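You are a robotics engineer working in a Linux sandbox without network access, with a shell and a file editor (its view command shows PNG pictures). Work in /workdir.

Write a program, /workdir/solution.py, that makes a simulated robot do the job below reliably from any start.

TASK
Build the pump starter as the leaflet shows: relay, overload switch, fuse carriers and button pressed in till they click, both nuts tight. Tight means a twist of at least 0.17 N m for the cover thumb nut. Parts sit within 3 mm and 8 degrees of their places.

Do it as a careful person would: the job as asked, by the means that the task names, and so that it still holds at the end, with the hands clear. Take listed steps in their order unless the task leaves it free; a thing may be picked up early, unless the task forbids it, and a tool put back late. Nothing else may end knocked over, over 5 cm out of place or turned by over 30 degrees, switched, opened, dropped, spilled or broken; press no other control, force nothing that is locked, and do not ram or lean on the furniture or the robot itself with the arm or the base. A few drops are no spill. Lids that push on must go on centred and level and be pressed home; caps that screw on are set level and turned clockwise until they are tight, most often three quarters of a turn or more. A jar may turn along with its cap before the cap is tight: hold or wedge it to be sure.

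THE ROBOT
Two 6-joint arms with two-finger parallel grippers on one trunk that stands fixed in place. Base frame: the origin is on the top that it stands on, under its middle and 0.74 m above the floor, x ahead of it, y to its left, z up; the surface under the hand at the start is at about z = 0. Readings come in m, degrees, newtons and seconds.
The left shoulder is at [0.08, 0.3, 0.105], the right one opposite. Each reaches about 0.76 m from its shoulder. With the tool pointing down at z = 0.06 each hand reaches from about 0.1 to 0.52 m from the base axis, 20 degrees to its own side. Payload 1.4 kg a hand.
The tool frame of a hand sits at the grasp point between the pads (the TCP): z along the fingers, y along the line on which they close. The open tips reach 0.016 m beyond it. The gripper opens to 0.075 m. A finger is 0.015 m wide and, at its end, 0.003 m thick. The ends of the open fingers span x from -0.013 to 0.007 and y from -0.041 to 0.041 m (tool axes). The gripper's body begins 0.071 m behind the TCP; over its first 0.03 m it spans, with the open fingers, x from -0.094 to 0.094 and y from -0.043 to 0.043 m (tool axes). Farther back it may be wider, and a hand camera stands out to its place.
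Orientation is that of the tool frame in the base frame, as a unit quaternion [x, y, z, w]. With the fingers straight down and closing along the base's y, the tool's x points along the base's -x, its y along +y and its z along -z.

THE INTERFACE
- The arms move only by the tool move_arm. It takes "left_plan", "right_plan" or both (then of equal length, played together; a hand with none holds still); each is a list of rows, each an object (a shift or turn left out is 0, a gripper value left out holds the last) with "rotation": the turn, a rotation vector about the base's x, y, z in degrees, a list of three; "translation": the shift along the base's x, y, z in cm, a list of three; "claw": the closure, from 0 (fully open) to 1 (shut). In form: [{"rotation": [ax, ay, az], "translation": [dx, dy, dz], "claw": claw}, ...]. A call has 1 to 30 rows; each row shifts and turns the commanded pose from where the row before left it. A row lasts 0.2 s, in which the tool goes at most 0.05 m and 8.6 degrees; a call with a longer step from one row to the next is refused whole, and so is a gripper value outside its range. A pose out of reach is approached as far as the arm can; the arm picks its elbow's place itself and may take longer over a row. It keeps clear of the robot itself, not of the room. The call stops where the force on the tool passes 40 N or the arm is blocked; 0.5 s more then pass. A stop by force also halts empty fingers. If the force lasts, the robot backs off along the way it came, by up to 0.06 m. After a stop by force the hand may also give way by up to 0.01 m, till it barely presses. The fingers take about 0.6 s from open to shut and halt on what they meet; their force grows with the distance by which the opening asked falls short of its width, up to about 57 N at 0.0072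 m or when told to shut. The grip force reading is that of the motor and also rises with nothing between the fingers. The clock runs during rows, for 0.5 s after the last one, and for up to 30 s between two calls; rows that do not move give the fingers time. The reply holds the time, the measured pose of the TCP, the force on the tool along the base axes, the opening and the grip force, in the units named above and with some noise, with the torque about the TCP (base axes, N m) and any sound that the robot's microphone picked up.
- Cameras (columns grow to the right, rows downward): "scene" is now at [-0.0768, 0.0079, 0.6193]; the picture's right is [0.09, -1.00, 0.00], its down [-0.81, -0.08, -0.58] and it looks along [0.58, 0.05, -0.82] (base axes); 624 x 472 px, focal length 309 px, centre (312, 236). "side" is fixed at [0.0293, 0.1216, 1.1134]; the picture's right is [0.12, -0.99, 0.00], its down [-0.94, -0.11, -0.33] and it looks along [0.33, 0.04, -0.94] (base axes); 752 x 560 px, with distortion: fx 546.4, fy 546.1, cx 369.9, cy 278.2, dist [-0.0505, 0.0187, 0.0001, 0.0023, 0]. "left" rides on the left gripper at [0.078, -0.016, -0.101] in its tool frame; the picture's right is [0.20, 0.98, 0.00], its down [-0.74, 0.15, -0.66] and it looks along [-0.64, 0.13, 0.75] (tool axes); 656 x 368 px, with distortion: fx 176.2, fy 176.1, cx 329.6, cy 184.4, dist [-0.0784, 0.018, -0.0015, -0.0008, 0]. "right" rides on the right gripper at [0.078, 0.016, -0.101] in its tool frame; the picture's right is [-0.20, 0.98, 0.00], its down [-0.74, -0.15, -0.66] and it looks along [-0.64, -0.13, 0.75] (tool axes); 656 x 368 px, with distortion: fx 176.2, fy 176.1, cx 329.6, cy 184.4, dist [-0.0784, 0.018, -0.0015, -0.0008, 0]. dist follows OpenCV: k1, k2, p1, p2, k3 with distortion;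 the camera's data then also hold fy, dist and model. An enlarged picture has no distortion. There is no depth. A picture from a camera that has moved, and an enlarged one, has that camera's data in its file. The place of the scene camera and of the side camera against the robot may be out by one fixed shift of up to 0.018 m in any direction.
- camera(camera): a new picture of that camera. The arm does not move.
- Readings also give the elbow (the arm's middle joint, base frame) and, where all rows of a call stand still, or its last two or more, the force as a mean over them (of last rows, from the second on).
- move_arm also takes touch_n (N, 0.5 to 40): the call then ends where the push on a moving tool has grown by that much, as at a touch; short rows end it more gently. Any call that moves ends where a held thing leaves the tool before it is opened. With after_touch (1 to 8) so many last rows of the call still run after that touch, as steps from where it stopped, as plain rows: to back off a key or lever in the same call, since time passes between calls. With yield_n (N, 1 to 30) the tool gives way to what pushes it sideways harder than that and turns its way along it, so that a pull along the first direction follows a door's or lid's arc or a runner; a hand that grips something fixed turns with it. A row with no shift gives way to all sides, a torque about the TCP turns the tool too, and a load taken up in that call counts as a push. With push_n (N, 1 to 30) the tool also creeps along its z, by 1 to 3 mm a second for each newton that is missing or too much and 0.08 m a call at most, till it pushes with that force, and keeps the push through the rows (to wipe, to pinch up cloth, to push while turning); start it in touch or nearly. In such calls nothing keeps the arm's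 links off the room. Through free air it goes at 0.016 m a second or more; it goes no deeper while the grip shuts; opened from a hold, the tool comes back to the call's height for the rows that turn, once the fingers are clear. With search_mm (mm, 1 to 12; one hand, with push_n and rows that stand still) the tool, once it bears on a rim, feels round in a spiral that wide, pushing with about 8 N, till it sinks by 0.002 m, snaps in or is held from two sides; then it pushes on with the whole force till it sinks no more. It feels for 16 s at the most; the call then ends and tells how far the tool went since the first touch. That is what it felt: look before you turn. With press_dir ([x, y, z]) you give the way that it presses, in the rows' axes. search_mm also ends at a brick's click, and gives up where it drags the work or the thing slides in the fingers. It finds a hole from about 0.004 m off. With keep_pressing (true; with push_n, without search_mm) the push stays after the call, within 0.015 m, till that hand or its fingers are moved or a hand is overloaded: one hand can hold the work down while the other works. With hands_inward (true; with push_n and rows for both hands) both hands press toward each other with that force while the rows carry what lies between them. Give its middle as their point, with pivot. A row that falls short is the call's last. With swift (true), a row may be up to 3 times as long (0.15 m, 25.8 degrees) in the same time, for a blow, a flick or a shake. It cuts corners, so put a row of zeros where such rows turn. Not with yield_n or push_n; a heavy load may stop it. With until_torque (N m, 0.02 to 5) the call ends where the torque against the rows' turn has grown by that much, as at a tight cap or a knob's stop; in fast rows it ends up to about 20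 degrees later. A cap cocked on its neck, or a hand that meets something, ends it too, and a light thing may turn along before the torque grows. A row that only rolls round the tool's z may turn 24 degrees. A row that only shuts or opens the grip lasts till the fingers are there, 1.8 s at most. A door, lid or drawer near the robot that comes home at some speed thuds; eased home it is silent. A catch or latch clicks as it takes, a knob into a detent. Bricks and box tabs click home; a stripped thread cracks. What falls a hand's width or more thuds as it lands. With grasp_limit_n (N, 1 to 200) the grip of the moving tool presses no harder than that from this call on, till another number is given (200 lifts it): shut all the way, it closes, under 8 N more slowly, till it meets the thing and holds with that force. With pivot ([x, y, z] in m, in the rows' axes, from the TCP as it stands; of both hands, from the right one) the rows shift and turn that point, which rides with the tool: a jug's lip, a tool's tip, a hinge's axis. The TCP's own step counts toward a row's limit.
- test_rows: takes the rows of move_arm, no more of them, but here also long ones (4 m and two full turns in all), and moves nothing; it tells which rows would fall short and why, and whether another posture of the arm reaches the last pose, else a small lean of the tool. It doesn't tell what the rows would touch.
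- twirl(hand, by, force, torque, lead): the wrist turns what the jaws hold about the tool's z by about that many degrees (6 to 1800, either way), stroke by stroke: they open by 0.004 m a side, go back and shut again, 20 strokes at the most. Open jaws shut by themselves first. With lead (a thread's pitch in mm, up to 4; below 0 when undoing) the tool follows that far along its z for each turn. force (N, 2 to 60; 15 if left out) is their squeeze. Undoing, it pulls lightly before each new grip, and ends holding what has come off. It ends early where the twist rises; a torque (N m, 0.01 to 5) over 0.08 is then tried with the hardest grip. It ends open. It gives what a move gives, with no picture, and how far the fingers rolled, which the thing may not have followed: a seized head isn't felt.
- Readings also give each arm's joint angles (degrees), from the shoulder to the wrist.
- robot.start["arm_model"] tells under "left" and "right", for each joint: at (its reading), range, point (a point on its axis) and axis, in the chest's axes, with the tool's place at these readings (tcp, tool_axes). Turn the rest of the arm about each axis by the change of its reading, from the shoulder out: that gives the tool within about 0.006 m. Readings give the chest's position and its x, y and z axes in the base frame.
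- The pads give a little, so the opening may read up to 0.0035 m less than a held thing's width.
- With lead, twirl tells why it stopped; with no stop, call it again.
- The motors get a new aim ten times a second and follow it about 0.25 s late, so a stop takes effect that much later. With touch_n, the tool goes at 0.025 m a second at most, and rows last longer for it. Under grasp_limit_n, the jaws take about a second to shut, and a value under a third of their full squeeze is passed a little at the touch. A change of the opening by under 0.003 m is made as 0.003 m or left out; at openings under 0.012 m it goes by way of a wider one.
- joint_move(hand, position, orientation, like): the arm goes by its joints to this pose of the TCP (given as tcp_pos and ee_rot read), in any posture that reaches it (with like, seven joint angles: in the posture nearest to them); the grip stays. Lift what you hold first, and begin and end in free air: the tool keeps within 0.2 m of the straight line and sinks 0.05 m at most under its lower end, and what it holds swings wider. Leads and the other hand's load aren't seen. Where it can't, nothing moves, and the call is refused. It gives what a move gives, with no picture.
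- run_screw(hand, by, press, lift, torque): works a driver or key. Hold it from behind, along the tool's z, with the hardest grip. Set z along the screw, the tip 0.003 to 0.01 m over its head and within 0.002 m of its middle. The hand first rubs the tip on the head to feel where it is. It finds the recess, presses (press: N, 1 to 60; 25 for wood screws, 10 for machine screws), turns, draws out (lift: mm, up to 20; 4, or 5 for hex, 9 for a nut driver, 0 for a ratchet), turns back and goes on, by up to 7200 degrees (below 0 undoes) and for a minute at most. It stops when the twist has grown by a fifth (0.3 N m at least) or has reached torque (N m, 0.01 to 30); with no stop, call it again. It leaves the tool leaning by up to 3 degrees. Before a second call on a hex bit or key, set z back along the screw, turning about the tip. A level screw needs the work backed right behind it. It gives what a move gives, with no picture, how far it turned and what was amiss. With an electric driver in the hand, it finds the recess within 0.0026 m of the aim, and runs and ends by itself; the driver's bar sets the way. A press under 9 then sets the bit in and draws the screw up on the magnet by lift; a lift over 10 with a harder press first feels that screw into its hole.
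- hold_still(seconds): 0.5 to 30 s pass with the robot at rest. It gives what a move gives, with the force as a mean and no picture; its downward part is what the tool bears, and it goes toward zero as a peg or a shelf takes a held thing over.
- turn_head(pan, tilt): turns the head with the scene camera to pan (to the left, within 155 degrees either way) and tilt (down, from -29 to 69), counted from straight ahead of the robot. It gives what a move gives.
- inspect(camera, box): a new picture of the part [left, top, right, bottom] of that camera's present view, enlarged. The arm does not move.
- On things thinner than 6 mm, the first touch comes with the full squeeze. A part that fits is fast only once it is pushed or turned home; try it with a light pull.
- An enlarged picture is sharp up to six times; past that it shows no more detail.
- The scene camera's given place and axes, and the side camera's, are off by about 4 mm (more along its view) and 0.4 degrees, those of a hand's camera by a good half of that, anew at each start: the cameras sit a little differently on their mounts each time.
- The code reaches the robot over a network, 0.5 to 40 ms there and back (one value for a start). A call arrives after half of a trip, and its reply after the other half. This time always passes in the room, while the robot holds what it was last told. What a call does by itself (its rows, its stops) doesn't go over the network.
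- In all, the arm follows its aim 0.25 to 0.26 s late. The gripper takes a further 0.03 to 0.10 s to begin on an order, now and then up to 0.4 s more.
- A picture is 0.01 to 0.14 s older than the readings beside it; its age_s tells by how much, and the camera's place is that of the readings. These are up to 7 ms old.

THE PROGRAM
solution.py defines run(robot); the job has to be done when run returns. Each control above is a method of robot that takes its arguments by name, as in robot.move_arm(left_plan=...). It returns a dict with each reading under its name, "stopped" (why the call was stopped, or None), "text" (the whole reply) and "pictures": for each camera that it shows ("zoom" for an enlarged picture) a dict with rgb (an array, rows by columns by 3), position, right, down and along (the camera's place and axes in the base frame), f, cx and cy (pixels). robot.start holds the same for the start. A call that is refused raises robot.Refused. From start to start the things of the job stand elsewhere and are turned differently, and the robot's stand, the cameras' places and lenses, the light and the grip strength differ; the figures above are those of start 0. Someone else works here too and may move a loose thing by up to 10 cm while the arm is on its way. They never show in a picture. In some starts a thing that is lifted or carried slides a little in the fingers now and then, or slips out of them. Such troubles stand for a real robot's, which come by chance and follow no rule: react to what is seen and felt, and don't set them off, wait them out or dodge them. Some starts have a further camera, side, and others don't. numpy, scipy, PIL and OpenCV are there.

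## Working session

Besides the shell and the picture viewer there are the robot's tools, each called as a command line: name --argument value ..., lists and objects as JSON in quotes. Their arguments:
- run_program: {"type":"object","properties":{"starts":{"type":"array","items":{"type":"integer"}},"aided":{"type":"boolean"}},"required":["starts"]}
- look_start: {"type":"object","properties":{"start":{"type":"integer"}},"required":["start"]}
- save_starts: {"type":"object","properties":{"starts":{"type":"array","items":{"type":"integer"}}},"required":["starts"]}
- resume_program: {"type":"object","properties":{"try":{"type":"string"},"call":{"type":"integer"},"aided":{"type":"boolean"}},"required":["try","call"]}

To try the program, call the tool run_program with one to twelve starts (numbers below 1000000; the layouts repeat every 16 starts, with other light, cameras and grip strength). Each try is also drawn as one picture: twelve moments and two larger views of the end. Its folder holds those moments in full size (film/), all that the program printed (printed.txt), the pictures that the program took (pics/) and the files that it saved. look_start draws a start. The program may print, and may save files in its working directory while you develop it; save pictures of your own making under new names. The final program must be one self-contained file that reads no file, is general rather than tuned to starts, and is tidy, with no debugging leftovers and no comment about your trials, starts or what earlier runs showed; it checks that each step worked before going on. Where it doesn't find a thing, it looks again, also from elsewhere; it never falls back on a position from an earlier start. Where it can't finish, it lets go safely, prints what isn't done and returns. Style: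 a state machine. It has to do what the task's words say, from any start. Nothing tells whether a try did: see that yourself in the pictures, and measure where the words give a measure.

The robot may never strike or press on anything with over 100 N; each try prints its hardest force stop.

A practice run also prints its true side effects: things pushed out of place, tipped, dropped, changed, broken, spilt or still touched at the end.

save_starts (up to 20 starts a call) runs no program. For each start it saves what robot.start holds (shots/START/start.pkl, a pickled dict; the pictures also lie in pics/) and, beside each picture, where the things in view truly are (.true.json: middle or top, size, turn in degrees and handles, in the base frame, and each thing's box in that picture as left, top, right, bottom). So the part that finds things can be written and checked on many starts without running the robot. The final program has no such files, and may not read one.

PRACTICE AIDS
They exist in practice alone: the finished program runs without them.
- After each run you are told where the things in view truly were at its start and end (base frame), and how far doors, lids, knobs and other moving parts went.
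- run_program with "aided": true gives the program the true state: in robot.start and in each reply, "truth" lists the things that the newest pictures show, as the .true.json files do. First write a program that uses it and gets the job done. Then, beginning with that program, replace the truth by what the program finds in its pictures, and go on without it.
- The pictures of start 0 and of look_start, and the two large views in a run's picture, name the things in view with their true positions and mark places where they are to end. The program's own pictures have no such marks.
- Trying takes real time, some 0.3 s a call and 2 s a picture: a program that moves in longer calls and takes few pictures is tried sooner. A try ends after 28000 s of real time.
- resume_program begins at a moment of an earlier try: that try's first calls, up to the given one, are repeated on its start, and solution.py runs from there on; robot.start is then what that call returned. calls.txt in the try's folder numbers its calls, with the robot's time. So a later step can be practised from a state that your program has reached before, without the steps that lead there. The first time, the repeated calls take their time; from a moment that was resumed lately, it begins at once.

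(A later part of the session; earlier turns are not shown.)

```bash
cd /workdir; ls; wc -l src/*.py dev/*.py; cat src/j_job.py
```

```text
dev
mont.py
pics
runs
shots
show.sh
solution.py
src
start0
   110 src/a_maths.py
   129 src/b_solids.py
   159 src/c_models.py
   228 src/d_vision.py
   111 src/e_kinematics.py
   174 src/f_search.py
   260 src/g_robot.py
   338 src/h_bench.py
   200 src/i_plan.py
   228 src/j_job.py
    37 dev/basefit.py
     6 dev/basefit2.py
    13 dev/col0.py
    14 dev/crop.py
    16 dev/det0.py
    26 dev/det1.py
    33 dev/emu.py
    39 dev/ex.py
    33 dev/fingfit.py
    27 dev/fingfit2.py
    13 dev/fric0.py
    13 dev/fric1.py
    19 dev/grip0.py
    80 dev/harness.py
    47 dev/kin.py
    27 dev/kin0.py
    21 dev/kinfit0.py
    38 dev/kinfit1.py
    23 dev/layouts.py
    17 dev/leaf0.py
    80 dev/lib.py
    11 dev/parts0.py
    17 dev/parts1.py
    48 dev/plan0.py
    12 dev/plan1.py
    11 dev/play.py
    40 dev/pm0.py
    26 dev/pm1.py
    44 dev/pm2.py
    16 dev/t.py
    16 dev/t2.py
    29 dev/tri.py
  2829 total
# --------------------------------------------------------------------------------------------
# The job
# --------------------------------------------------------------------------------------------

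HOVER = (55, 45, PICK_LIFT)
PATIENCE = 25
ASIDE = ((0, 0), (0, 0), (1.5, 0), (-1.5, 0), (0, 1.3), (0, -1.3))


class Job:
    """The state machine. Each state is a method that gives the next state, or None at the end."""

    def __init__(self, robot):
        self.robot = robot
        self.bench = Bench(robot, [step.kind for step in STEPS])
        self.todo = list(STEPS)
        self.part = self.transfer = self.arm = None
        self.shunned, self.setbacks = [], 0

    @property
    def step(self):
        return self.todo[0]

    def run(self, state):
        while state:
            try:
                state = state()
            except (Setback, self.robot.Refused) as trouble:
                print(f"Setback: {trouble}")
                self.setbacks += 1
                state = self.recover

    def survey(self):
        """Gets the arms out of the way and finds the housing and the parts."""
        bench = self.bench
        for arm in bench.arms:
            bench.swing_back(arm)
        if not bench.find_housing():
            raise Setback("the housing is not in sight")
        bench.find_surroundings()
        bench.search(bench.head)
        return self.calibrate

    def calibrate(self):
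        for arm in self.bench.arms:
            if not self.bench.calibrate(arm):
                raise Setback(f"the {arm.side} hand's camera doesn't find the housing")
        return self.choose

    def choose(self):
        """Decides on the next carry."""
        if not self.todo:
            return self.finish
        bench, step = self.bench, self.step
        carrier = next((arm for arm in bench.arms if arm.held), None)
        parts = [carrier.held] if carrier else [part for part in bench.loose() if part.kind is step.kind and part.known]
        if not parts:
            return self.look_round
        for arm in bench.arms:
            if arm is not carrier:
                arm.forget_local()
        options = [(Route(bench, step, part, carrier, self.shunned).first_transfer(), part) for part in parts]
        options = [option for option in options if option[0]]
        if not options:
            raise Setback(f"there is no way to bring the {step.kind.name} to its place")
        self.transfer, self.part = min(options, key=lambda option: option[0].cost)
        self.arm = self.transfer.arm
        if not carrier:
            return self.approach
        return self.present if self.transfer.final else self.set_down

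    def look_round(self):
        bench = self.bench
        for arm in bench.arms:
            bench.park(arm)
        bench.search(bench.head)
        if not any(part.kind is self.step.kind and part.known for part in bench.loose()):
            raise Setback(f"no {self.step.kind.name} is in sight")
        return self.choose

    def approach(self):
        """Goes over the part and measures it from there."""
        bench, arm, part, transfer = self.bench, self.arm, self.part, self.transfer
        arm.open(transfer.width + PICK_SPREAD)
        expected = part.pose
        bench.hover(arm, expected @ transfer.grasp, HOVER)
        bench.search(arm)
        if part.known and not bench.sight_part(arm, part):
            part.known = False
            bench.search(arm)
            return self.choose
        tool = part.pose @ transfer.grasp
        joints = arm.joints_for(tool)
        if (not part.known or norm(part.pose[:3, 3] - expected[:3, 3]) > 15 or joint_room(joints) < 2
                or norm(turn_between(expected, part.pose)) > 25
                or arm_room(arm.hand(tool, arm.gap), arm.links(joints), bench.obstacles(arm, part), 2.0) < 1):
            return self.choose
        return self.grip

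    def grip(self):
        """Takes the part up and measures how it sits in the fingers."""
        bench, arm, part, transfer = self.bench, self.arm, self.part, self.transfer
        tool = part.pose @ transfer.grasp
        arm.move(shift(z=PICK_LIFT - 8) @ tool)
        arm.move(tool, 10, within=1.5)
        arm.squeeze(part.kind.squeeze)
        if not -5 < arm.gap - transfer.width < 2:
            raise Setback(f"the fingers missed the {part.kind.name}")
        arm.held, arm.grip = part, squared(part.kind, inv(arm.tool) @ part.pose)
        arm.grip_merit = 0.0
        arm.move(shift(z=PICK_LIFT) @ arm.tool, 10)
        if not bench.sight_load(arm):
            raise Setback(f"the {part.kind.name} can't be made out in the fingers")
        return self.choose

    def set_down(self):
        """Leaves the part on the mat, to take it up again another way."""
        bench, arm, part, target = self.bench, self.arm, self.part, self.transfer.target
        arm.forget_local()
        bench.hover(arm, leaning(target @ inv(arm.grip), target) @ target @ inv(arm.grip), HOVER)
        bench.search(arm)
        bench.sight_load(arm)
        tool = leaning(target @ inv(arm.grip), target) @ target @ inv(arm.grip)
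        arm.move(shift(z=4) @ tool, 15)
        arm.push(2, 1)
        print("set down at", (arm.tool - tool)[:3, 3])
        arm.open(arm.gap + PICK_SPREAD)
        arm.held = None
        part.place(settled(part.kind, arm.tool @ arm.grip))
        arm.move(shift(z=PICK_LIFT) @ arm.tool, 15)
        if not bench.sight_part(arm, part):
            part.known = False
            bench.search(arm)
        return self.choose

    def present(self):
        """Brings the part to just above its seat."""
        bench, arm, step, target = self.bench, self.arm, self.step, self.transfer.target
        arm.forget_local()
        bench.hover(arm, target @ inv(arm.grip), (step.lift + 25, step.lift + 12, step.lift))
        bench.sight_housing(arm, learn=True)
        if not bench.sight_load(arm):
            raise Setback(f"the {step.kind.name} can't be made out in the fingers")
        arm.move(shift(z=step.lift) @ target @ inv(arm.grip), within=1.5)
        arm.move(shift(z=step.entry + 5) @ target @ inv(arm.grip), 8)
        bench.sight_housing(arm)
        return self.insert

    def height(self):
        """How far the held part is above its seat."""
        return (self.arm.tool @ self.arm.grip)[2, 3] - self.transfer.target[2, 3]

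    def miss(self, aim):
        """How far the foot of the held part is, at worst, from straight above its place."""
        kind = self.step.kind
        foot = [(0, 0, -kind.half[2])] if kind.round else [(x, 0, -kind.half[2]) for x in kind.half[0] * np.array([-1, 1])]
        return norm((apply(self.arm.tool @ self.arm.grip, foot) - apply(aim, foot))[:, :2], axis=1).max()

    def insert(self):
        """Lowers the part into its seat, trying a little to either side if it lands on the rim."""
        bench, arm, step = self.bench, self.arm, self.step
        for aside in ASIDE:
            across = arm.tool[:3, 1] * (1, 1, 0)
            aim = shift(*(aside[0] * np.cross(across, Z) + aside[1] * across)) @ self.transfer.target
            for _ in range(6):
                arm.move(blend(arm.tool, shift(z=step.entry + 2.5) @ aim @ inv(arm.grip), 0.85), 1.2)
                print("miss %.2f height %.1f" % (self.miss(aim), self.height()))
                if self.miss(aim) < 0.7 and self.height() < step.entry + 4:
                    break
            arm.move(shift(z=step.entry - 7) @ aim @ inv(arm.grip), 1.2)
            print("DOWN miss %.2f height %.1f" % (self.miss(aim), self.height()))
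            if self.height() < step.entry - 2.5:
                return self.press
            arm.move(shift(z=self.height() + 11 - step.entry) @ arm.tool)
            bench.sight_housing(arm), bench.sight_load(arm)
        raise Setback(f"the {step.kind.name} doesn't go into its seat")

    def press(self):
        arm = self.arm
        for force in (18, 26):
            reply = arm.press(force if self.step.finish == "click" else force - 8)
            print("height", self.height())
            if heard(reply, "click", "snap") or self.step.finish == "seat" and self.height() < 1:
                break
        return self.release

    def release(self):
        bench, arm, part = self.bench, self.arm, self.part
        bench.sight_housing(arm), bench.sight_load(arm)
        print("SEATED", six(inv(self.transfer.target) @ arm.tool @ arm.grip))
        arm.open(self.transfer.width + SEAT_SPREAD + 2)
        arm.held, part.fitted = None, True
        part.place(self.transfer.target)
        arm.move(shift(z=25) @ arm.tool, 10)
        return self.check

    def check(self):
        bench, arm, part = self.bench, self.arm, self.part
        bench.sight_housing(arm)
        view = arm.close_up(part.pose[:3, 3], part.kind.radius + 25)
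        merit, pose = refit(view, part, part.pose, freedoms(part.pose, (0.3, 0.3, 3), (1, 1, 1)), view.among(bench.scene(part)))
        print("seated", merit, six(inv(part.pose) @ pose))
        self.todo.pop(0)
        self.shunned = []
        return self.choose

    def recover(self):
        """Takes stock after a setback: lifts the hand clear and checks what it holds."""
        bench, arm = self.bench, self.arm
        if self.setbacks > 3 or arm is None:
            return None
        if arm.held and arm.gap < self.transfer.width - 6:
            print(f"The {arm.held.kind.name} has slipped out of the fingers.")
            arm.held.known, arm.held = False, None
        if not arm.held:
            arm.open(self.transfer.width + SEAT_SPREAD + 2)
        arm.move(shift(z=PICK_LIFT) @ arm.tool, 10)
        bench.search(arm)
        return self.choose

    def finish(self):
        for arm in self.bench.arms:
            self.bench.park(arm)


def run(robot):
    job = Job(robot)
    job.run(job.survey)
```

```bash
cd /workdir; cat src/g_robot.py src/h_bench.py
```

```text
# --------------------------------------------------------------------------------------------
# Cameras and arms
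# --------------------------------------------------------------------------------------------


class Setback(Exception):
    """Something didn't go as planned, and the job has to take stock again."""


def heard(reply, *sounds):
    return any(sound in line for line in reply["text"].splitlines() if line.startswith("heard") for sound in sounds)


class Camera:
    """A camera whose believed pose, self.pose, is kept up to date by locate()."""

    def __init__(self, robot, name):
        self.robot, self.name = robot, name
        self.lens = robot.camera(camera=name)["pictures"][name]
        self.mat = View(self.lens).mat

    def picture(self):
        view = View(self.robot.camera(camera=self.name)["pictures"][self.name])
        view.pose = self.locate(view.given)
        return view

    def pixels(self, points):
        """Where points are in the whole picture, and that picture's size."""
        local = apply(inv(self.pose), points)
        flat = local[:, :2] / np.maximum(local[:, 2:], 20)
        square = np.minimum((flat ** 2).sum(1, keepdims=True), 3)
        k1, k2 = self.lens.get("dist", (0, 0))[:2]
        pixels = flat * (1 + k1 * square + k2 * square ** 2) * self.lens["f"] + (self.lens["cx"], self.lens["cy"])
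        return pixels, np.array(np.shape(self.lens["rgb"])[1::-1])

    def close_up(self, points, margin):
        """An enlarged picture of these points and a margin round them."""
        points = np.reshape(points, (-1, 3))
        pixels, size = self.pixels(np.vstack([points + side * margin * self.pose[:3, axis]
                                              for side in (-1, 1) for axis in (0, 1)]))
        low, high = np.clip(pixels.min(0), 0, size), np.clip(pixels.max(0), 0, size)
        half = size / 2 * np.clip(((high - low) / size).max(), 1 / 6, 1)
        middle = np.clip((low + high) / 2, half, size - half)
        box = [int(round(edge)) for edge in (*(middle - half), *(middle + half))]
        view = View(self.robot.inspect(camera=self.name, box=box)["pictures"]["zoom"], self.mat)
        view.pose = self.locate(view.given)
        return view


class Head(Camera):
    """The scene camera. It is set right by the housing, which stands level on the mat."""

    def __init__(self, robot):
        super().__init__(robot, "scene")
        self.correction = np.eye(4)
        self.home = self.aim = tuple(robot.start["head pan, tilt"])
        self.locate(picture_pose(self.lens))

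    def locate(self, given):
        self.given, self.pose = given, self.correction @ given
        return self.pose

    def correct(self, seen, true):
        self.correction = true @ inv(seen) @ self.correction
        self.locate(self.given)

    def face(self, pan, tilt):
        if (pan, tilt) != self.aim:
            self.robot.turn_head(pan=pan, tilt=tilt)
            self.aim = pan, tilt
            self.picture()


class Calibration:
    """How an arm's true pose differs from its readings, learnt from sightings of the housing.

    The rows of the errors: the base's pose, the joints' zeros, their gains, their give under
    gravity, their play, and the tool's pose on the wrist.
    """
    USUAL = np.array([[0] * 6, [0] * 6, [0] * 6, [0, 0.1, 0.1, 0, 0.1, 0],
                      [-0.15, -0.03, -0.03, -0.06, -0.1, -0.17], [0] * 6])
    DOUBT = np.array([[12, 12, 5, 0.5, 0.5, 0.3], [1, 2, 2.5, 3, 3, 4], [0.3] * 6,
                      [0.01, 0.15, 0.25, 0.5, 0.6, 0.01], [0.05] * 6, [1.5, 1.5, 1.5, 0.3, 0.3, 0.3]])
    MIDDLE = np.array([20, 20, 90, 70, 90, 0])

    def __init__(self, side):
        self.side, self.sightings = side, []
        self.set_errors(self.USUAL)

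    def set_errors(self, errors):
        self.errors = errors
        self.base, self.end = (shift(*row[:3]) @ turn(row[3:]) for row in errors[[0, 5]])

    def twist(self, joints, play):
        """How far each joint truly is from its reading."""
        _, zero, gain, give, slack, _ = self.errors
        torques = gravity_torques(self.side, links(self.side, joints))
        return zero + gain * (joints - self.MIDDLE) / 60 + give * torques + slack * play

    def links(self, joints, play=0):
        chain = [self.base @ link for link in links(self.side, joints + self.twist(joints, play))]
        return chain[:-1] + [chain[-1] @ self.end]

    def joints_for(self, tools, play=0):
        """The readings at which the tool truly has these poses."""
        true = joints_for(self.side, inv(self.base) @ tools @ inv(self.end))
        return true - self.twist(true - self.twist(true, play), play)

    def learn(self, joints, play, in_tool, true, doubts):
        """Takes in that a thing at a true pose was seen at a pose in the tool's frame."""
        self.sightings.append((joints, play, in_tool, true, doubts))
        joints, play, in_tool, true, doubts = map(np.array, zip(*self.sightings))

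        def misfit(scaled):
            self.set_errors(self.USUAL + self.DOUBT * scaled.reshape(6, 6))
            seen = self.links(joints, play)[-1] @ in_tool
            twist = np.degrees(np.cross(true[:, :3, :3], seen[:, :3, :3], axis=1).sum(2) / 2)
            return np.r_[(np.c_[seen[:, :3, 3] - true[:, :3, 3], twist] / doubts).ravel(), scaled]

        start = ((self.errors - self.USUAL) / self.DOUBT).ravel()
        misfit(least_squares(misfit, start, loss="soft_l1", f_scale=2.0, ftol=1e-4).x)


class Arm(Camera):
    """One arm with its camera. Its poses are true ones, as far as they are known.

    A joint trails its command by LAG and its link trails the joint by PLAY; drag and slack keep
    track of the side to which each does so.
    """
    LAG, PLAY = 0.15, 0.15

    def __init__(self, robot, side):
        super().__init__(robot, side)
        self.side, self.model, self.local = side, Calibration(side), np.eye(4)
        self.held, self.grip, self.grip_merit = None, None, 0.0
        self.drag, self.slack = np.zeros((2, 6))
        self.given_mount = self.mount = inv(self.reading_in(robot.start)) @ picture_pose(self.lens)
        self.take(robot.start)

    def reading_in(self, reply):
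        reading = shift(*np.array(reply[self.side + "_tcp_pos"]) * 1000)
        reading[:3, :3] = Rotation.from_quat(reply[self.side + "_ee_rot"]).as_matrix()
        return reading

    def take(self, reply):
        """Takes in the readings of a reply."""
        self.gap = reply[self.side + "_finger_gap"] * 1000
        self.force = np.array(reply[self.side + "_force"])
        self.joints = np.delete(np.array(reply[self.side + "_joint angles"], float), 2)
        self.locate(self.reading_in(reply) @ self.given_mount)

    def locate(self, given):
        self.reading = given @ inv(self.given_mount)
        finer = joints_for(self.side, self.reading)
        if np.abs(finer - self.joints).max() < 2:
            self.joints = finer
        self.slack = np.clip(self.slack, self.joints - self.PLAY, self.joints + self.PLAY)
        self.play = (self.joints - self.slack) / self.PLAY
        self.tool = self.local @ self.model.links(self.joints, self.play)[-1]
        self.pose = self.tool @ self.mount
        return self.pose

    def correct(self, seen, true, learn):
        """Takes in that a thing seen at one pose is at the other: for here, and with learn for good."""
        in_tool = inv(self.tool) @ seen
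        if learn:
            self.model.learn(self.joints, self.play, in_tool, true, (0.8, 0.8, 0.8, 0.2, 0.2, 0.2))
        self.set_local(true @ inv(self.model.links(self.joints, self.play)[-1] @ in_tool))

    def set_local(self, local):
        self.local = local
        self.locate(self.reading @ self.given_mount)

    def forget_local(self):
        self.set_local(np.eye(4))

    def links(self, joints):
        return [self.local @ link for link in self.model.links(joints)]

    def joints_for(self, tools, play=0):
        return self.model.joints_for(inv(self.local) @ tools, play)

    def hand(self, tool, gap):
        """The hand's pieces, each a body with its pose."""
        return fingers_at(tool, gap) + [(PALMS[self.side], tool)]

    def scene(self):
        chain = self.links(self.joints)
        return self.hand(self.tool, self.gap) + [(limb, chain[link]) for link, limb in LIMBS.items()]

    def send(self, rows, **options):
        """Plays rows until they end or are stopped; gives the last reply."""
        for first in range(0, len(rows), 30):
            reply = self.robot.move_arm(**{self.side + "_plan": rows[first:first + 30]}, **options)
            self.take(reply)
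            if reply["stopped"]:
                break
        return reply

    def rows(self, path, stride):
        """The rows that lead from where the arm is through a list of joint readings."""
        if not np.isfinite(path).all():
            raise Setback("a pose is out of reach")
        rows, last, drag = [], self.reading, self.drag
        for before, joints in zip([self.joints, *path], path):
            self.drag = np.clip(self.drag + (joints - before) / 0.08, -1, 1)
            pose = links(self.side, joints + self.LAG * (self.drag - drag))[-1]
            step, twist = pose[:3, 3] - last[:3, 3], turn_between(last, pose)
            count = int(max(norm(step) / stride, norm(twist) / 8.3)) + 1
            rows += [{"translation": (step / count / 10).tolist(), "rotation": (twist / count).tolist()}] * count
            last = pose
        for joints in path[:-1]:
            self.slack = np.clip(self.slack, joints - self.PLAY, joints + self.PLAY)
        return rows

    def line(self, goal):
        """Joint readings along the straight way to a pose."""
        count = int(max(norm(goal[:3, 3] - self.tool[:3, 3]) / 20, norm(turn_between(self.tool, goal)) / 7)) + 1
        tools = np.array([blend(self.tool, goal, (k + 1) / count) for k in range(count)])
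        ahead = self.joints_for(tools)
        return self.joints_for(tools, np.clip((ahead - self.slack) / self.PLAY, -1, 1))

    def follow(self, path, stride=20):
        """Goes through joint readings in free air."""
        stopped = self.send(self.rows(path, stride))["stopped"]
        if stopped:
            raise Setback(f"the {self.side} arm was stopped: {stopped}")

    def sweep(self, postures):
        """Goes through postures by turning the joints evenly, with a short halt at each."""
        path, last = [], self.joints
        for posture in postures:
            tools = links(self.side, np.linspace(last, posture, 11))[-1]
            length = norm(np.diff(tools[:, :3, 3], axis=0), axis=1).max() * 10
            twist = max(norm(turn_between(a, b)) for a, b in zip(tools, tools[1:])) * 10
            path += [*np.linspace(last, posture, int(max(length / 38, twist / 8)) + 2)[1:], posture]
            last = posture
        self.follow(path, 45)

    def move(self, goal, stride=20, within=None):
        """Goes straight to a pose, and goes on correcting until it is within so many mm."""
        self.follow(self.line(goal), stride)
        for _ in range(4 if within else 0):
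            if norm(goal[:3, 3] - self.tool[:3, 3]) < within and norm(turn_between(self.tool, goal)) < 0.8:
                break
            self.follow(self.line(blend(self.tool, goal, 0.75)))

    def push(self, force, seconds, **options):
        """Presses straight down; gives the reply."""
        return self.send([{}] * round(seconds / 0.2), push_n=force, press_dir=[0, 0, -1], **options)

    def press(self, force):
        """Goes straight down until the push has grown by this force; gives the reply."""
        return self.send([{"translation": [0, 0, -0.3]}] * 30, touch_n=force)

    def open(self, gap):
        self.send([{"claw": float(np.clip(1 - gap / OPEN_GAP, 0, 1))}], grasp_limit_n=200)

    def squeeze(self, force):
        self.send([{"claw": 1.0}], grasp_limit_n=force)
# --------------------------------------------------------------------------------------------
# The bench: where everything is, and safe ways between
# --------------------------------------------------------------------------------------------

TUCKED = np.array([0.0, -10, 100, 86, 90, 0])
PARKED = np.array([-135.0, 10, 80, 86, 90, 0])
LEVERS = np.array([10, 10, 8, 5.5, 4, 2.5])  # mm that the hand may move for a degree of each joint
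STAND_CLOUD = STAND.cloud(10)
LIMB_CLOUDS = {link: limb.cloud(25) for link, limb in LIMBS.items()}
BACK_WALL = np.array([(x, 200, z) for x in range(-900, 900, 40) for z in range(0, 500, 40)], float)
SURE, CLEAR = 0.55, 0.72


def joint_room(joints):
    """How many degrees a posture is from the nearest limit or from a straight elbow."""
    room = np.minimum(joints - LOWEST, HIGHEST - joints).min(-1)
    return np.nan_to_num(np.minimum(room, (joints[..., 2] - 24) / 2), nan=-1.0)


def arm_room(hand, chain, cloud, enough):
    """The room, up to enough, that a hand's pieces and the limbs have from a cloud and the upper arm."""
    enough = 2.5 * clearance(hand, apply(chain[1], LIMB_CLOUDS[1]), enough / 2.5)
    return clearance(hand + [(LIMBS[2], chain[2]), (LIMBS[3], chain[3])], cloud, enough)


def tucked(joints):
    return np.r_[joints[0], TUCKED[1:5], np.clip(joints[5], -60, 60)]


class Bench:
    """What is known of the things and the robot, and the means of finding out more."""

    def __init__(self, robot, kinds):
        self.head = Head(robot)
        self.arms = [Arm(robot, side) for side in SIGN]
        self.housing, self.leaflet = Thing(HOUSING), Thing(LEAFLET)
        self.parts = [Thing(kind) for kind in kinds]
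        self.mat_outline = None
        self.random = np.random.default_rng(0)

    def standing(self, without=None):
        """The things whose places are known and which aren't in a hand."""
        carried = [arm.held for arm in self.arms]
        return [thing for thing in (self.housing, self.leaflet, *self.parts)
                if thing.pose is not None and thing is not without and thing not in carried]

    def loose(self):
        return [part for part in self.parts if not part.fitted and all(part is not arm.held for arm in self.arms)]

    def robot_scene(self):
        return [(STAND, np.eye(4))] + [piece for arm in self.arms for piece in arm.scene()]

    def scene(self, without=None):
        """Everything that a picture may show, as (body, pose)."""
        carried = [(arm.held.kind.body, arm.tool @ arm.grip) for arm in self.arms if arm.held not in (None, without)]
        return self.robot_scene() + carried + [(thing.kind.body, thing.pose)
                                               for thing in self.standing(without) if thing.known]

    def obstacles(self, arm, without=None, alone=False):
        """Points on everything that this arm must not touch; alone leaves the other arm out."""
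        clouds = [STAND_CLOUD] + [apply(thing.pose, thing.kind.cloud) for thing in self.standing(without)]
        if self.leaflet.known:
            clouds.append(apply(self.leaflet.pose, BACK_WALL))
< truncated lines 324-325 >
...m and not alone:
                chain = other.links(other.joints)
                clouds += [apply(chain[link], cloud) for link, cloud in LIMB_CLOUDS.items()]
                clouds += [apply(pose, body.points) for body, pose in other.hand(other.tool, other.gap)]
        return np.vstack(clouds)

    # Moving

    def room(self, arm, joints, cloud):
        """How far the arm and its load are, in this posture, from the cloud and the mat."""
        chain = arm.links(joints)
        hand = arm.hand(chain[-1], arm.gap) + ([(arm.held.kind.body, chain[-1] @ arm.grip)] if arm.held else [])
        return arm_room(hand, chain, cloud, min(70.0, altitude(hand)))

    def waypoints(self, arm, end):
        """Postures that may lead away from this one: straight up, lifted back, drawn in, at random."""
        tool = arm.links(end)[-1]
        above = [end, *arm.joints_for(np.array([shift(z=rise) @ tool for rise in (25, 55, 90)]))]
        lifted = [posture - (0, back, 0, 0, 0, 0) for posture in above for back in (0, 12, 28)]
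        near = end - (0, 12, 0, 0, 0, 0) + self.random.normal(size=(30, 6)) * (10, 10, 12, 16, 14, 20)
        return [*lifted[1:], tucked(end), tucked(end) - (0, 15, 15, 0, 0, 0), tucked(end) - (0, 20, 30, 20, 0, 0), *near]

    def way(self, arm, goal, berth, widening):
        """The shortest list of postures to the goal on which the room widens up to berth, or None."""
        cloud, nodes = self.obstacles(arm), [arm.joints, goal]
        ends = [(arm.links(end)[-1][:3, 3], self.room(arm, end, cloud)) for end in nodes]
        nodes = np.array(nodes + [via for end in nodes for via in self.waypoints(arm, end) if joint_room(via) > 2])
        lengths = np.abs(nodes[:, None] - nodes) @ LEVERS + 150
        failures = np.zeros(len(nodes))

        @functools.cache
        def room_at(a, b, share):
            joints = nodes[a] + share * (nodes[b] - nodes[a])
            here = arm.links(joints)[-1][:3, 3]
            needed = min(berth, *(min(0.8 * room, room - 1.5) + widening * norm(here - end) for end, room in ends))
            return self.room(arm, joints, cloud), needed

        def clear(a, b):
            for node in (a, b):
                if np.less(*room_at(node, node, 0.0)):
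                    lengths[node] = lengths[:, node] = np.inf
            share = 0.0
            while share < 1 and np.isfinite(lengths[a, b]):
                room, needed = room_at(a, b, share)
                if room < needed:
                    lengths[a, b] = lengths[b, a] = np.inf
                    failures[[a, b]] += 1
                share += max(room - needed / 2, 6) / (lengths[a, b] - 149)
            return np.isfinite(lengths[a, b])

        for _ in range(250):
            costs = lengths + 100 * failures * (np.arange(len(nodes)) > 1)
            onward, path = dijkstra(costs, indices=1, return_predecessors=True)[1], [0]
            if onward[0] < 0:
                break
            while path[-1] != 1:
                path.append(onward[path[-1]])
            if all(clear(*sorted(pair)) for pair in zip(path, path[1:])):
                return nodes[path[1:]]
        return None

    def travel(self, arm, goal, berth=28.0):
        """Takes the arm to a posture by a way on which it touches nothing."""
        for other in self.arms:
            if other is not arm and goal is not PARKED:
                self.park(other)
        if self.room(arm, goal, self.obstacles(arm)) < 0:
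            raise Setback(f"something is where the {arm.side} arm is to go")
        for share, widening in ((1.0, 0.15), (0.75, 0.08), (0.55, 0.04)):
            postures = self.way(arm, goal, berth * share, widening)
            if postures is not None:
                return arm.sweep(postures)
        raise Setback(f"there is no free way for the {arm.side} arm")

    def hover(self, arm, tool, heights):
        """Takes the tool over a pose, to the first of these heights that is well within reach."""
        postures = arm.joints_for(np.array([shift(z=height) @ tool for height in heights]))
        room = np.minimum(joint_room(postures), 6)
        if room.max() < 1:
            raise Setback("a pose is out of reach")
        self.travel(arm, postures[room.argmax()])

    def park(self, arm):
        if np.abs(arm.joints - PARKED).max() > 8:
            self.travel(arm, PARKED)

    def swing_back(self, arm):
        """Parks an arm before anything is known: it is drawn in first, and turns on the spot."""
        arm.sweep([tucked(arm.joints), tucked(PARKED), PARKED])

    # The housing, and the cameras' and arms' errors

    def find_housing(self):
        view, others = self.head.picture(), self.robot_scene()
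        for spot in spots(view, hue_picture(view, others), HOUSING):
            zoom = self.head.close_up(spot, 150)
            pose = recognise(zoom, HOUSING, spot, zoom.among(others), HOUSING.rests)[1]
            if pose is not None:
                found = fit([zoom], HOUSING.body, pose, freedoms(pose, (5, 5, 15), (1, 1, 2)), others, (8, 4, 3))
                if found.score > 0.6:
                    self.housing.place(shift(*found.pose[:2, 3]) @ rz(heading(found.pose[:3, 0])))
                    self.head.correct(found.pose, self.housing.pose)
                    return True
        return False

    def find_surroundings(self):
        """Finds the leaflet and how far the mat goes."""
        view, others = self.head.picture(), self.scene(self.leaflet)
        hue_of = hue_picture(view, others)
        score, pose = find_leaflet(view, hue_of, self.housing.pose)
        if score > 0.6:
            self.leaflet.place(fit([view], LEAFLET.body, pose, on_mat(pose, 10), others, (5, 3)).pose)
        mat, points = from_above(view, hue_of == MAT_HUE, 0.0, 0.0)
        self.mat_outline = ConvexHull(points[cv2.erode(mat, np.ones((7, 7))) > 0][:, :2]).equations

    def housing_in(self, view, wide=False):
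        """Fits the housing in a view; wide if the camera may be several degrees off."""
        pose, middle = self.housing.pose, apply(self.housing.pose, (0, 0, 25))
        attached = [(part.kind.body, inv(pose) @ part.pose) for part in self.standing() if part.fitted]
        others = view.among([piece for piece in self.scene(self.housing)
                             if not any(piece[1] is part.pose for part in self.parts if part.fitted)])
        scale = view.focal[0] / view.depth(middle)
        if wide:
            guesses = []
            for roll in range(-9, 10, 3):
                sight = middle - view.pose[:3, 3]
                rolled = shift(*middle) @ turn(sight / norm(sight) * roll) @ shift(*-middle) @ pose
                pixels, score = slide(view, HOUSING.body, rolled, int(view.focal[0] * 0.16), others)
                guesses.append((score, swing(view, middle, pixels) @ rolled))
            pose = max(guesses, key=lambda guess: guess[0])[1]
        doubt = 2.0 if wide else 0.35
        twists = freedoms(view.pose, turns=[doubt / 2] * 3) + freedoms(pose @ shift(z=25), [4 * doubt] * 3, [doubt] * 3)
        reaches = [int(scale * size) + 3 for size in ((9, 5, 2, 0) if wide else (4, 1.5, 0))]
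        return fit([view], HOUSING.body, pose, twists, others, reaches, attached)

    def sight_housing(self, arm, wide=False, learn=False):
        """Corrects an arm's pose by a close-up of the housing; gives the view, if it is there."""
        corners = list(itertools.product((-100, 100), (-66, 66), (0, 45)))
        view = arm.close_up(apply(self.housing.pose, corners), 45 if wide else 5)
        found = self.housing_in(view, wide)
        if found.score < 0.6 and not wide:
            wider = self.housing_in(view, True)
            found = wider if wider.score > found.score + 0.08 and wider.count > 400 else found
        if found.score < 0.55 or found.count < 150:
            return None
        arm.correct(found.pose, self.housing.pose, learn and found.count > 600)
        view.pose = arm.pose
        return view

    def find_mount(self, arm):
        """Measures where the hand's camera sits, from its picture of the fingers."""
        fingers = Body([Solid(apply(pose, solid.points), solid.colour)
                        for body, pose in fingers_at(np.eye(4), arm.gap) for solid in body.solids])
        view = arm.close_up(apply(arm.tool, [(0, y, z) for y in (-45, 45) for z in (-25, TIP)]), 5)
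        found = fit([view], fingers, arm.tool, freedoms(arm.pose, (2, 2, 2), (0.2, 0.2, 0.2)), (), (14, 8, 4, 3))
        if found.score > 0.55:
            arm.mount = inv(found.pose) @ arm.pose
        return found.score > 0.55

    def viewpoints(self, arm, count):
        """Postures, as unlike as can be, from which the hand's camera sees the housing."""
        middle = apply(self.housing.pose, (0, 0, 20))
        facing = -SIGN[arm.side] * heading(middle - shoulder(arm.side))
        joints = self.random.uniform((facing - 45, -30, 50, -50, 45, -100), (facing + 45, 55, 140, 45, 135, 100), (6000, 6))
        joints[:, 3] += 180 - joints[:, 1] - joints[:, 2]
        cameras = arm.links(joints)[-1] @ arm.mount
        x, y, depth = (inv(cameras) @ (*middle, 1)).T[:3]
        good = ((joint_room(joints) > 10) & (np.abs(x) < 0.6 * depth) & (y > -0.5 * depth) & (y < -0.05 * depth)
                & (depth > 170) & (depth < 340) & (cameras[:, 2, 3] > 0.65 * norm([x, y, depth], axis=0)))
        cloud = self.obstacles(arm, alone=True)
        joints = np.array([q for q in joints[good][:150] if self.room(arm, q, cloud) > 50]).reshape(-1, 6)
        scaled = joints * (2, 2, 1.5, 1, 1.3, 0.6)
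        apart = 1 / (1 + norm(joints[:, 3:] - (70, 90, 0), axis=1))
        for k in range(min(count, len(joints))):
            chosen = apart.argmax()
            yield joints[chosen]
            apart = np.minimum(apart if k else np.inf, norm(scaled - scaled[chosen], axis=1))

    def calibrate(self, arm):
        """Learns the arm's errors by looking at the housing from several postures."""
        mounted = self.find_mount(arm)
        for joints in self.viewpoints(arm, 12):
            self.travel(arm, joints, berth=45)
            mounted = mounted or (not arm.model.sightings and self.find_mount(arm))
            self.sight_housing(arm, wide=True, learn=True)
            arm.forget_local()
            if len(arm.model.sightings) >= 6:
                break
        return len(arm.model.sightings) >= 3

    # The loose parts

    def identify(self, part, view, spot, rests):
        others = view.among(self.scene(part))
        merit, pose = recognise(view, part.kind, spot, others, rests)
        if merit > SURE:
            part.belief = 0.0
            part.place(oriented(part, view, pose, others))
        return part.known

    def search(self, camera):
        """Checks the loose parts against a new picture and looks in it for those that are missing."""
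        view, zooms = camera.picture(), {}
        for part in self.loose():
            if part.known and agreement(view, part.kind, part.pose, self.scene(part)) < 0.3:
                part.known = False
        for unusual in (False, True):
            for part in sorted(self.loose(), key=lambda part: part.kind.hue == NO_HUE):
                kind = part.kind
                rests = [rest for i, rest in enumerate(kind.rests) if (i != kind.marked) == unusual]
                if part.known or not rests:
                    continue
                for spot in filter(self.is_on_mat, spots(view, hue_picture(view, self.scene()), kind)):
                    key = (*(spot[:2] // 12), kind is COVER)
                    if key not in zooms:
                        zooms[key] = camera.close_up(spot, 1.3 * kind.radius + 20)
                    if self.identify(part, zooms[key], spot, rests):
                        break

    def is_on_mat(self, point, margin=-25.0):
        return (self.mat_outline @ (*point[:2], 1)).max() < -margin

    def sight_part(self, arm, part):
        """Measures a loose part and its neighbours from close by, and the hand's height by it."""
        kind, pose = part.kind, part.pose
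        view = arm.close_up(pose[:3, 3], kind.radius + 30)
        others = view.among(self.scene(part))
        scale = view.focal[0] / view.depth(pose[:3, 3])
        pose = swing(view, pose[:3, 3], slide(view, kind.body, pose, int(9 * scale), others)[0]) @ pose
        pose = shift(*pose[:3, 3]) @ shift(*-part.pose[:3, 3]) @ part.pose
        merit, pose = refit(view, part, pose, freedoms(shift(*pose[:3, 3]), (4, 4, 1.5), (0.4, 0.4, 6)), others)
        if merit < SURE:
            return False
        resting = settled(kind, pose)
        arm.set_local(shift(z=resting[2, 3] - pose[2, 3]) @ arm.local)
        part.place(resting)
        view.pose = arm.pose
        for other in self.loose():
            if other is not part and other.known and norm(other.pose[:2, 3] - resting[:2, 3]) < other.kind.radius + 70:
                merit, pose = refit(view, other, other.pose, on_mat(other.pose, 4), view.among(self.scene(other)))
                if merit > SURE:
                    other.place(settled(other.kind, pose))
        return True

    def load_in(self, view, arm, grip, doubt):
        """The merit and the grip of the held part, as a view shows it within doubt of this grip."""
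        kind = arm.held.kind
        pose = arm.tool @ squared(kind, grip)
        pads = frame(*arm.tool[:3, :3].T, apply(pose, Z * kind.handle[1]))
        twists = freedoms(pads, (doubt, 0.4, doubt), (0.4, 2 * doubt, 0.4))
        twists += freedoms(pose, turns=(0, 0, doubt)) if kind is COVER else []
        merit, pose = refit(view, arm.held, pose, twists, view.among(self.scene(arm.held)), doubt)
        return merit, inv(arm.tool) @ pose

    def sight_load(self, arm):
        """Measures how the part sits in the fingers; tells whether it can be made out there.

        Where it hasn't moved in the picture, the clearest measurement so far stays.
        """
        kind = arm.held.kind
        view = arm.close_up(apply(arm.tool @ arm.grip, kind.body.points), 9)
        merit, grip = self.load_in(view, arm, arm.grip, 3)
        for pitch in (0, 10, -10, 22, -22):
            if merit < CLEAR:
                pose = arm.tool @ ry(pitch) @ arm.grip
                reach = int(12 * view.focal[0] / view.depth(pose[:3, 3]))
                pixels = slide(view, kind.outline, pose, reach, view.among(self.scene(arm.held)))[0]
                guess = inv(arm.tool) @ swing(view, pose[:3, 3], pixels) @ pose
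                merit, grip = max((merit, grip), self.load_in(view, arm, guess, 4), key=lambda result: result[0])
        before, after = (view.project(apply(arm.tool @ pose, kind.body.points)) for pose in (arm.grip, grip))
        moved = norm(after - before, axis=1).max() * view.depth(arm.tool[:3, 3]) / view.focal[0]
        if merit > SURE and (moved > 0.6 or merit > arm.grip_merit):
            arm.grip, arm.grip_merit = grip, merit
        return merit > SURE
```

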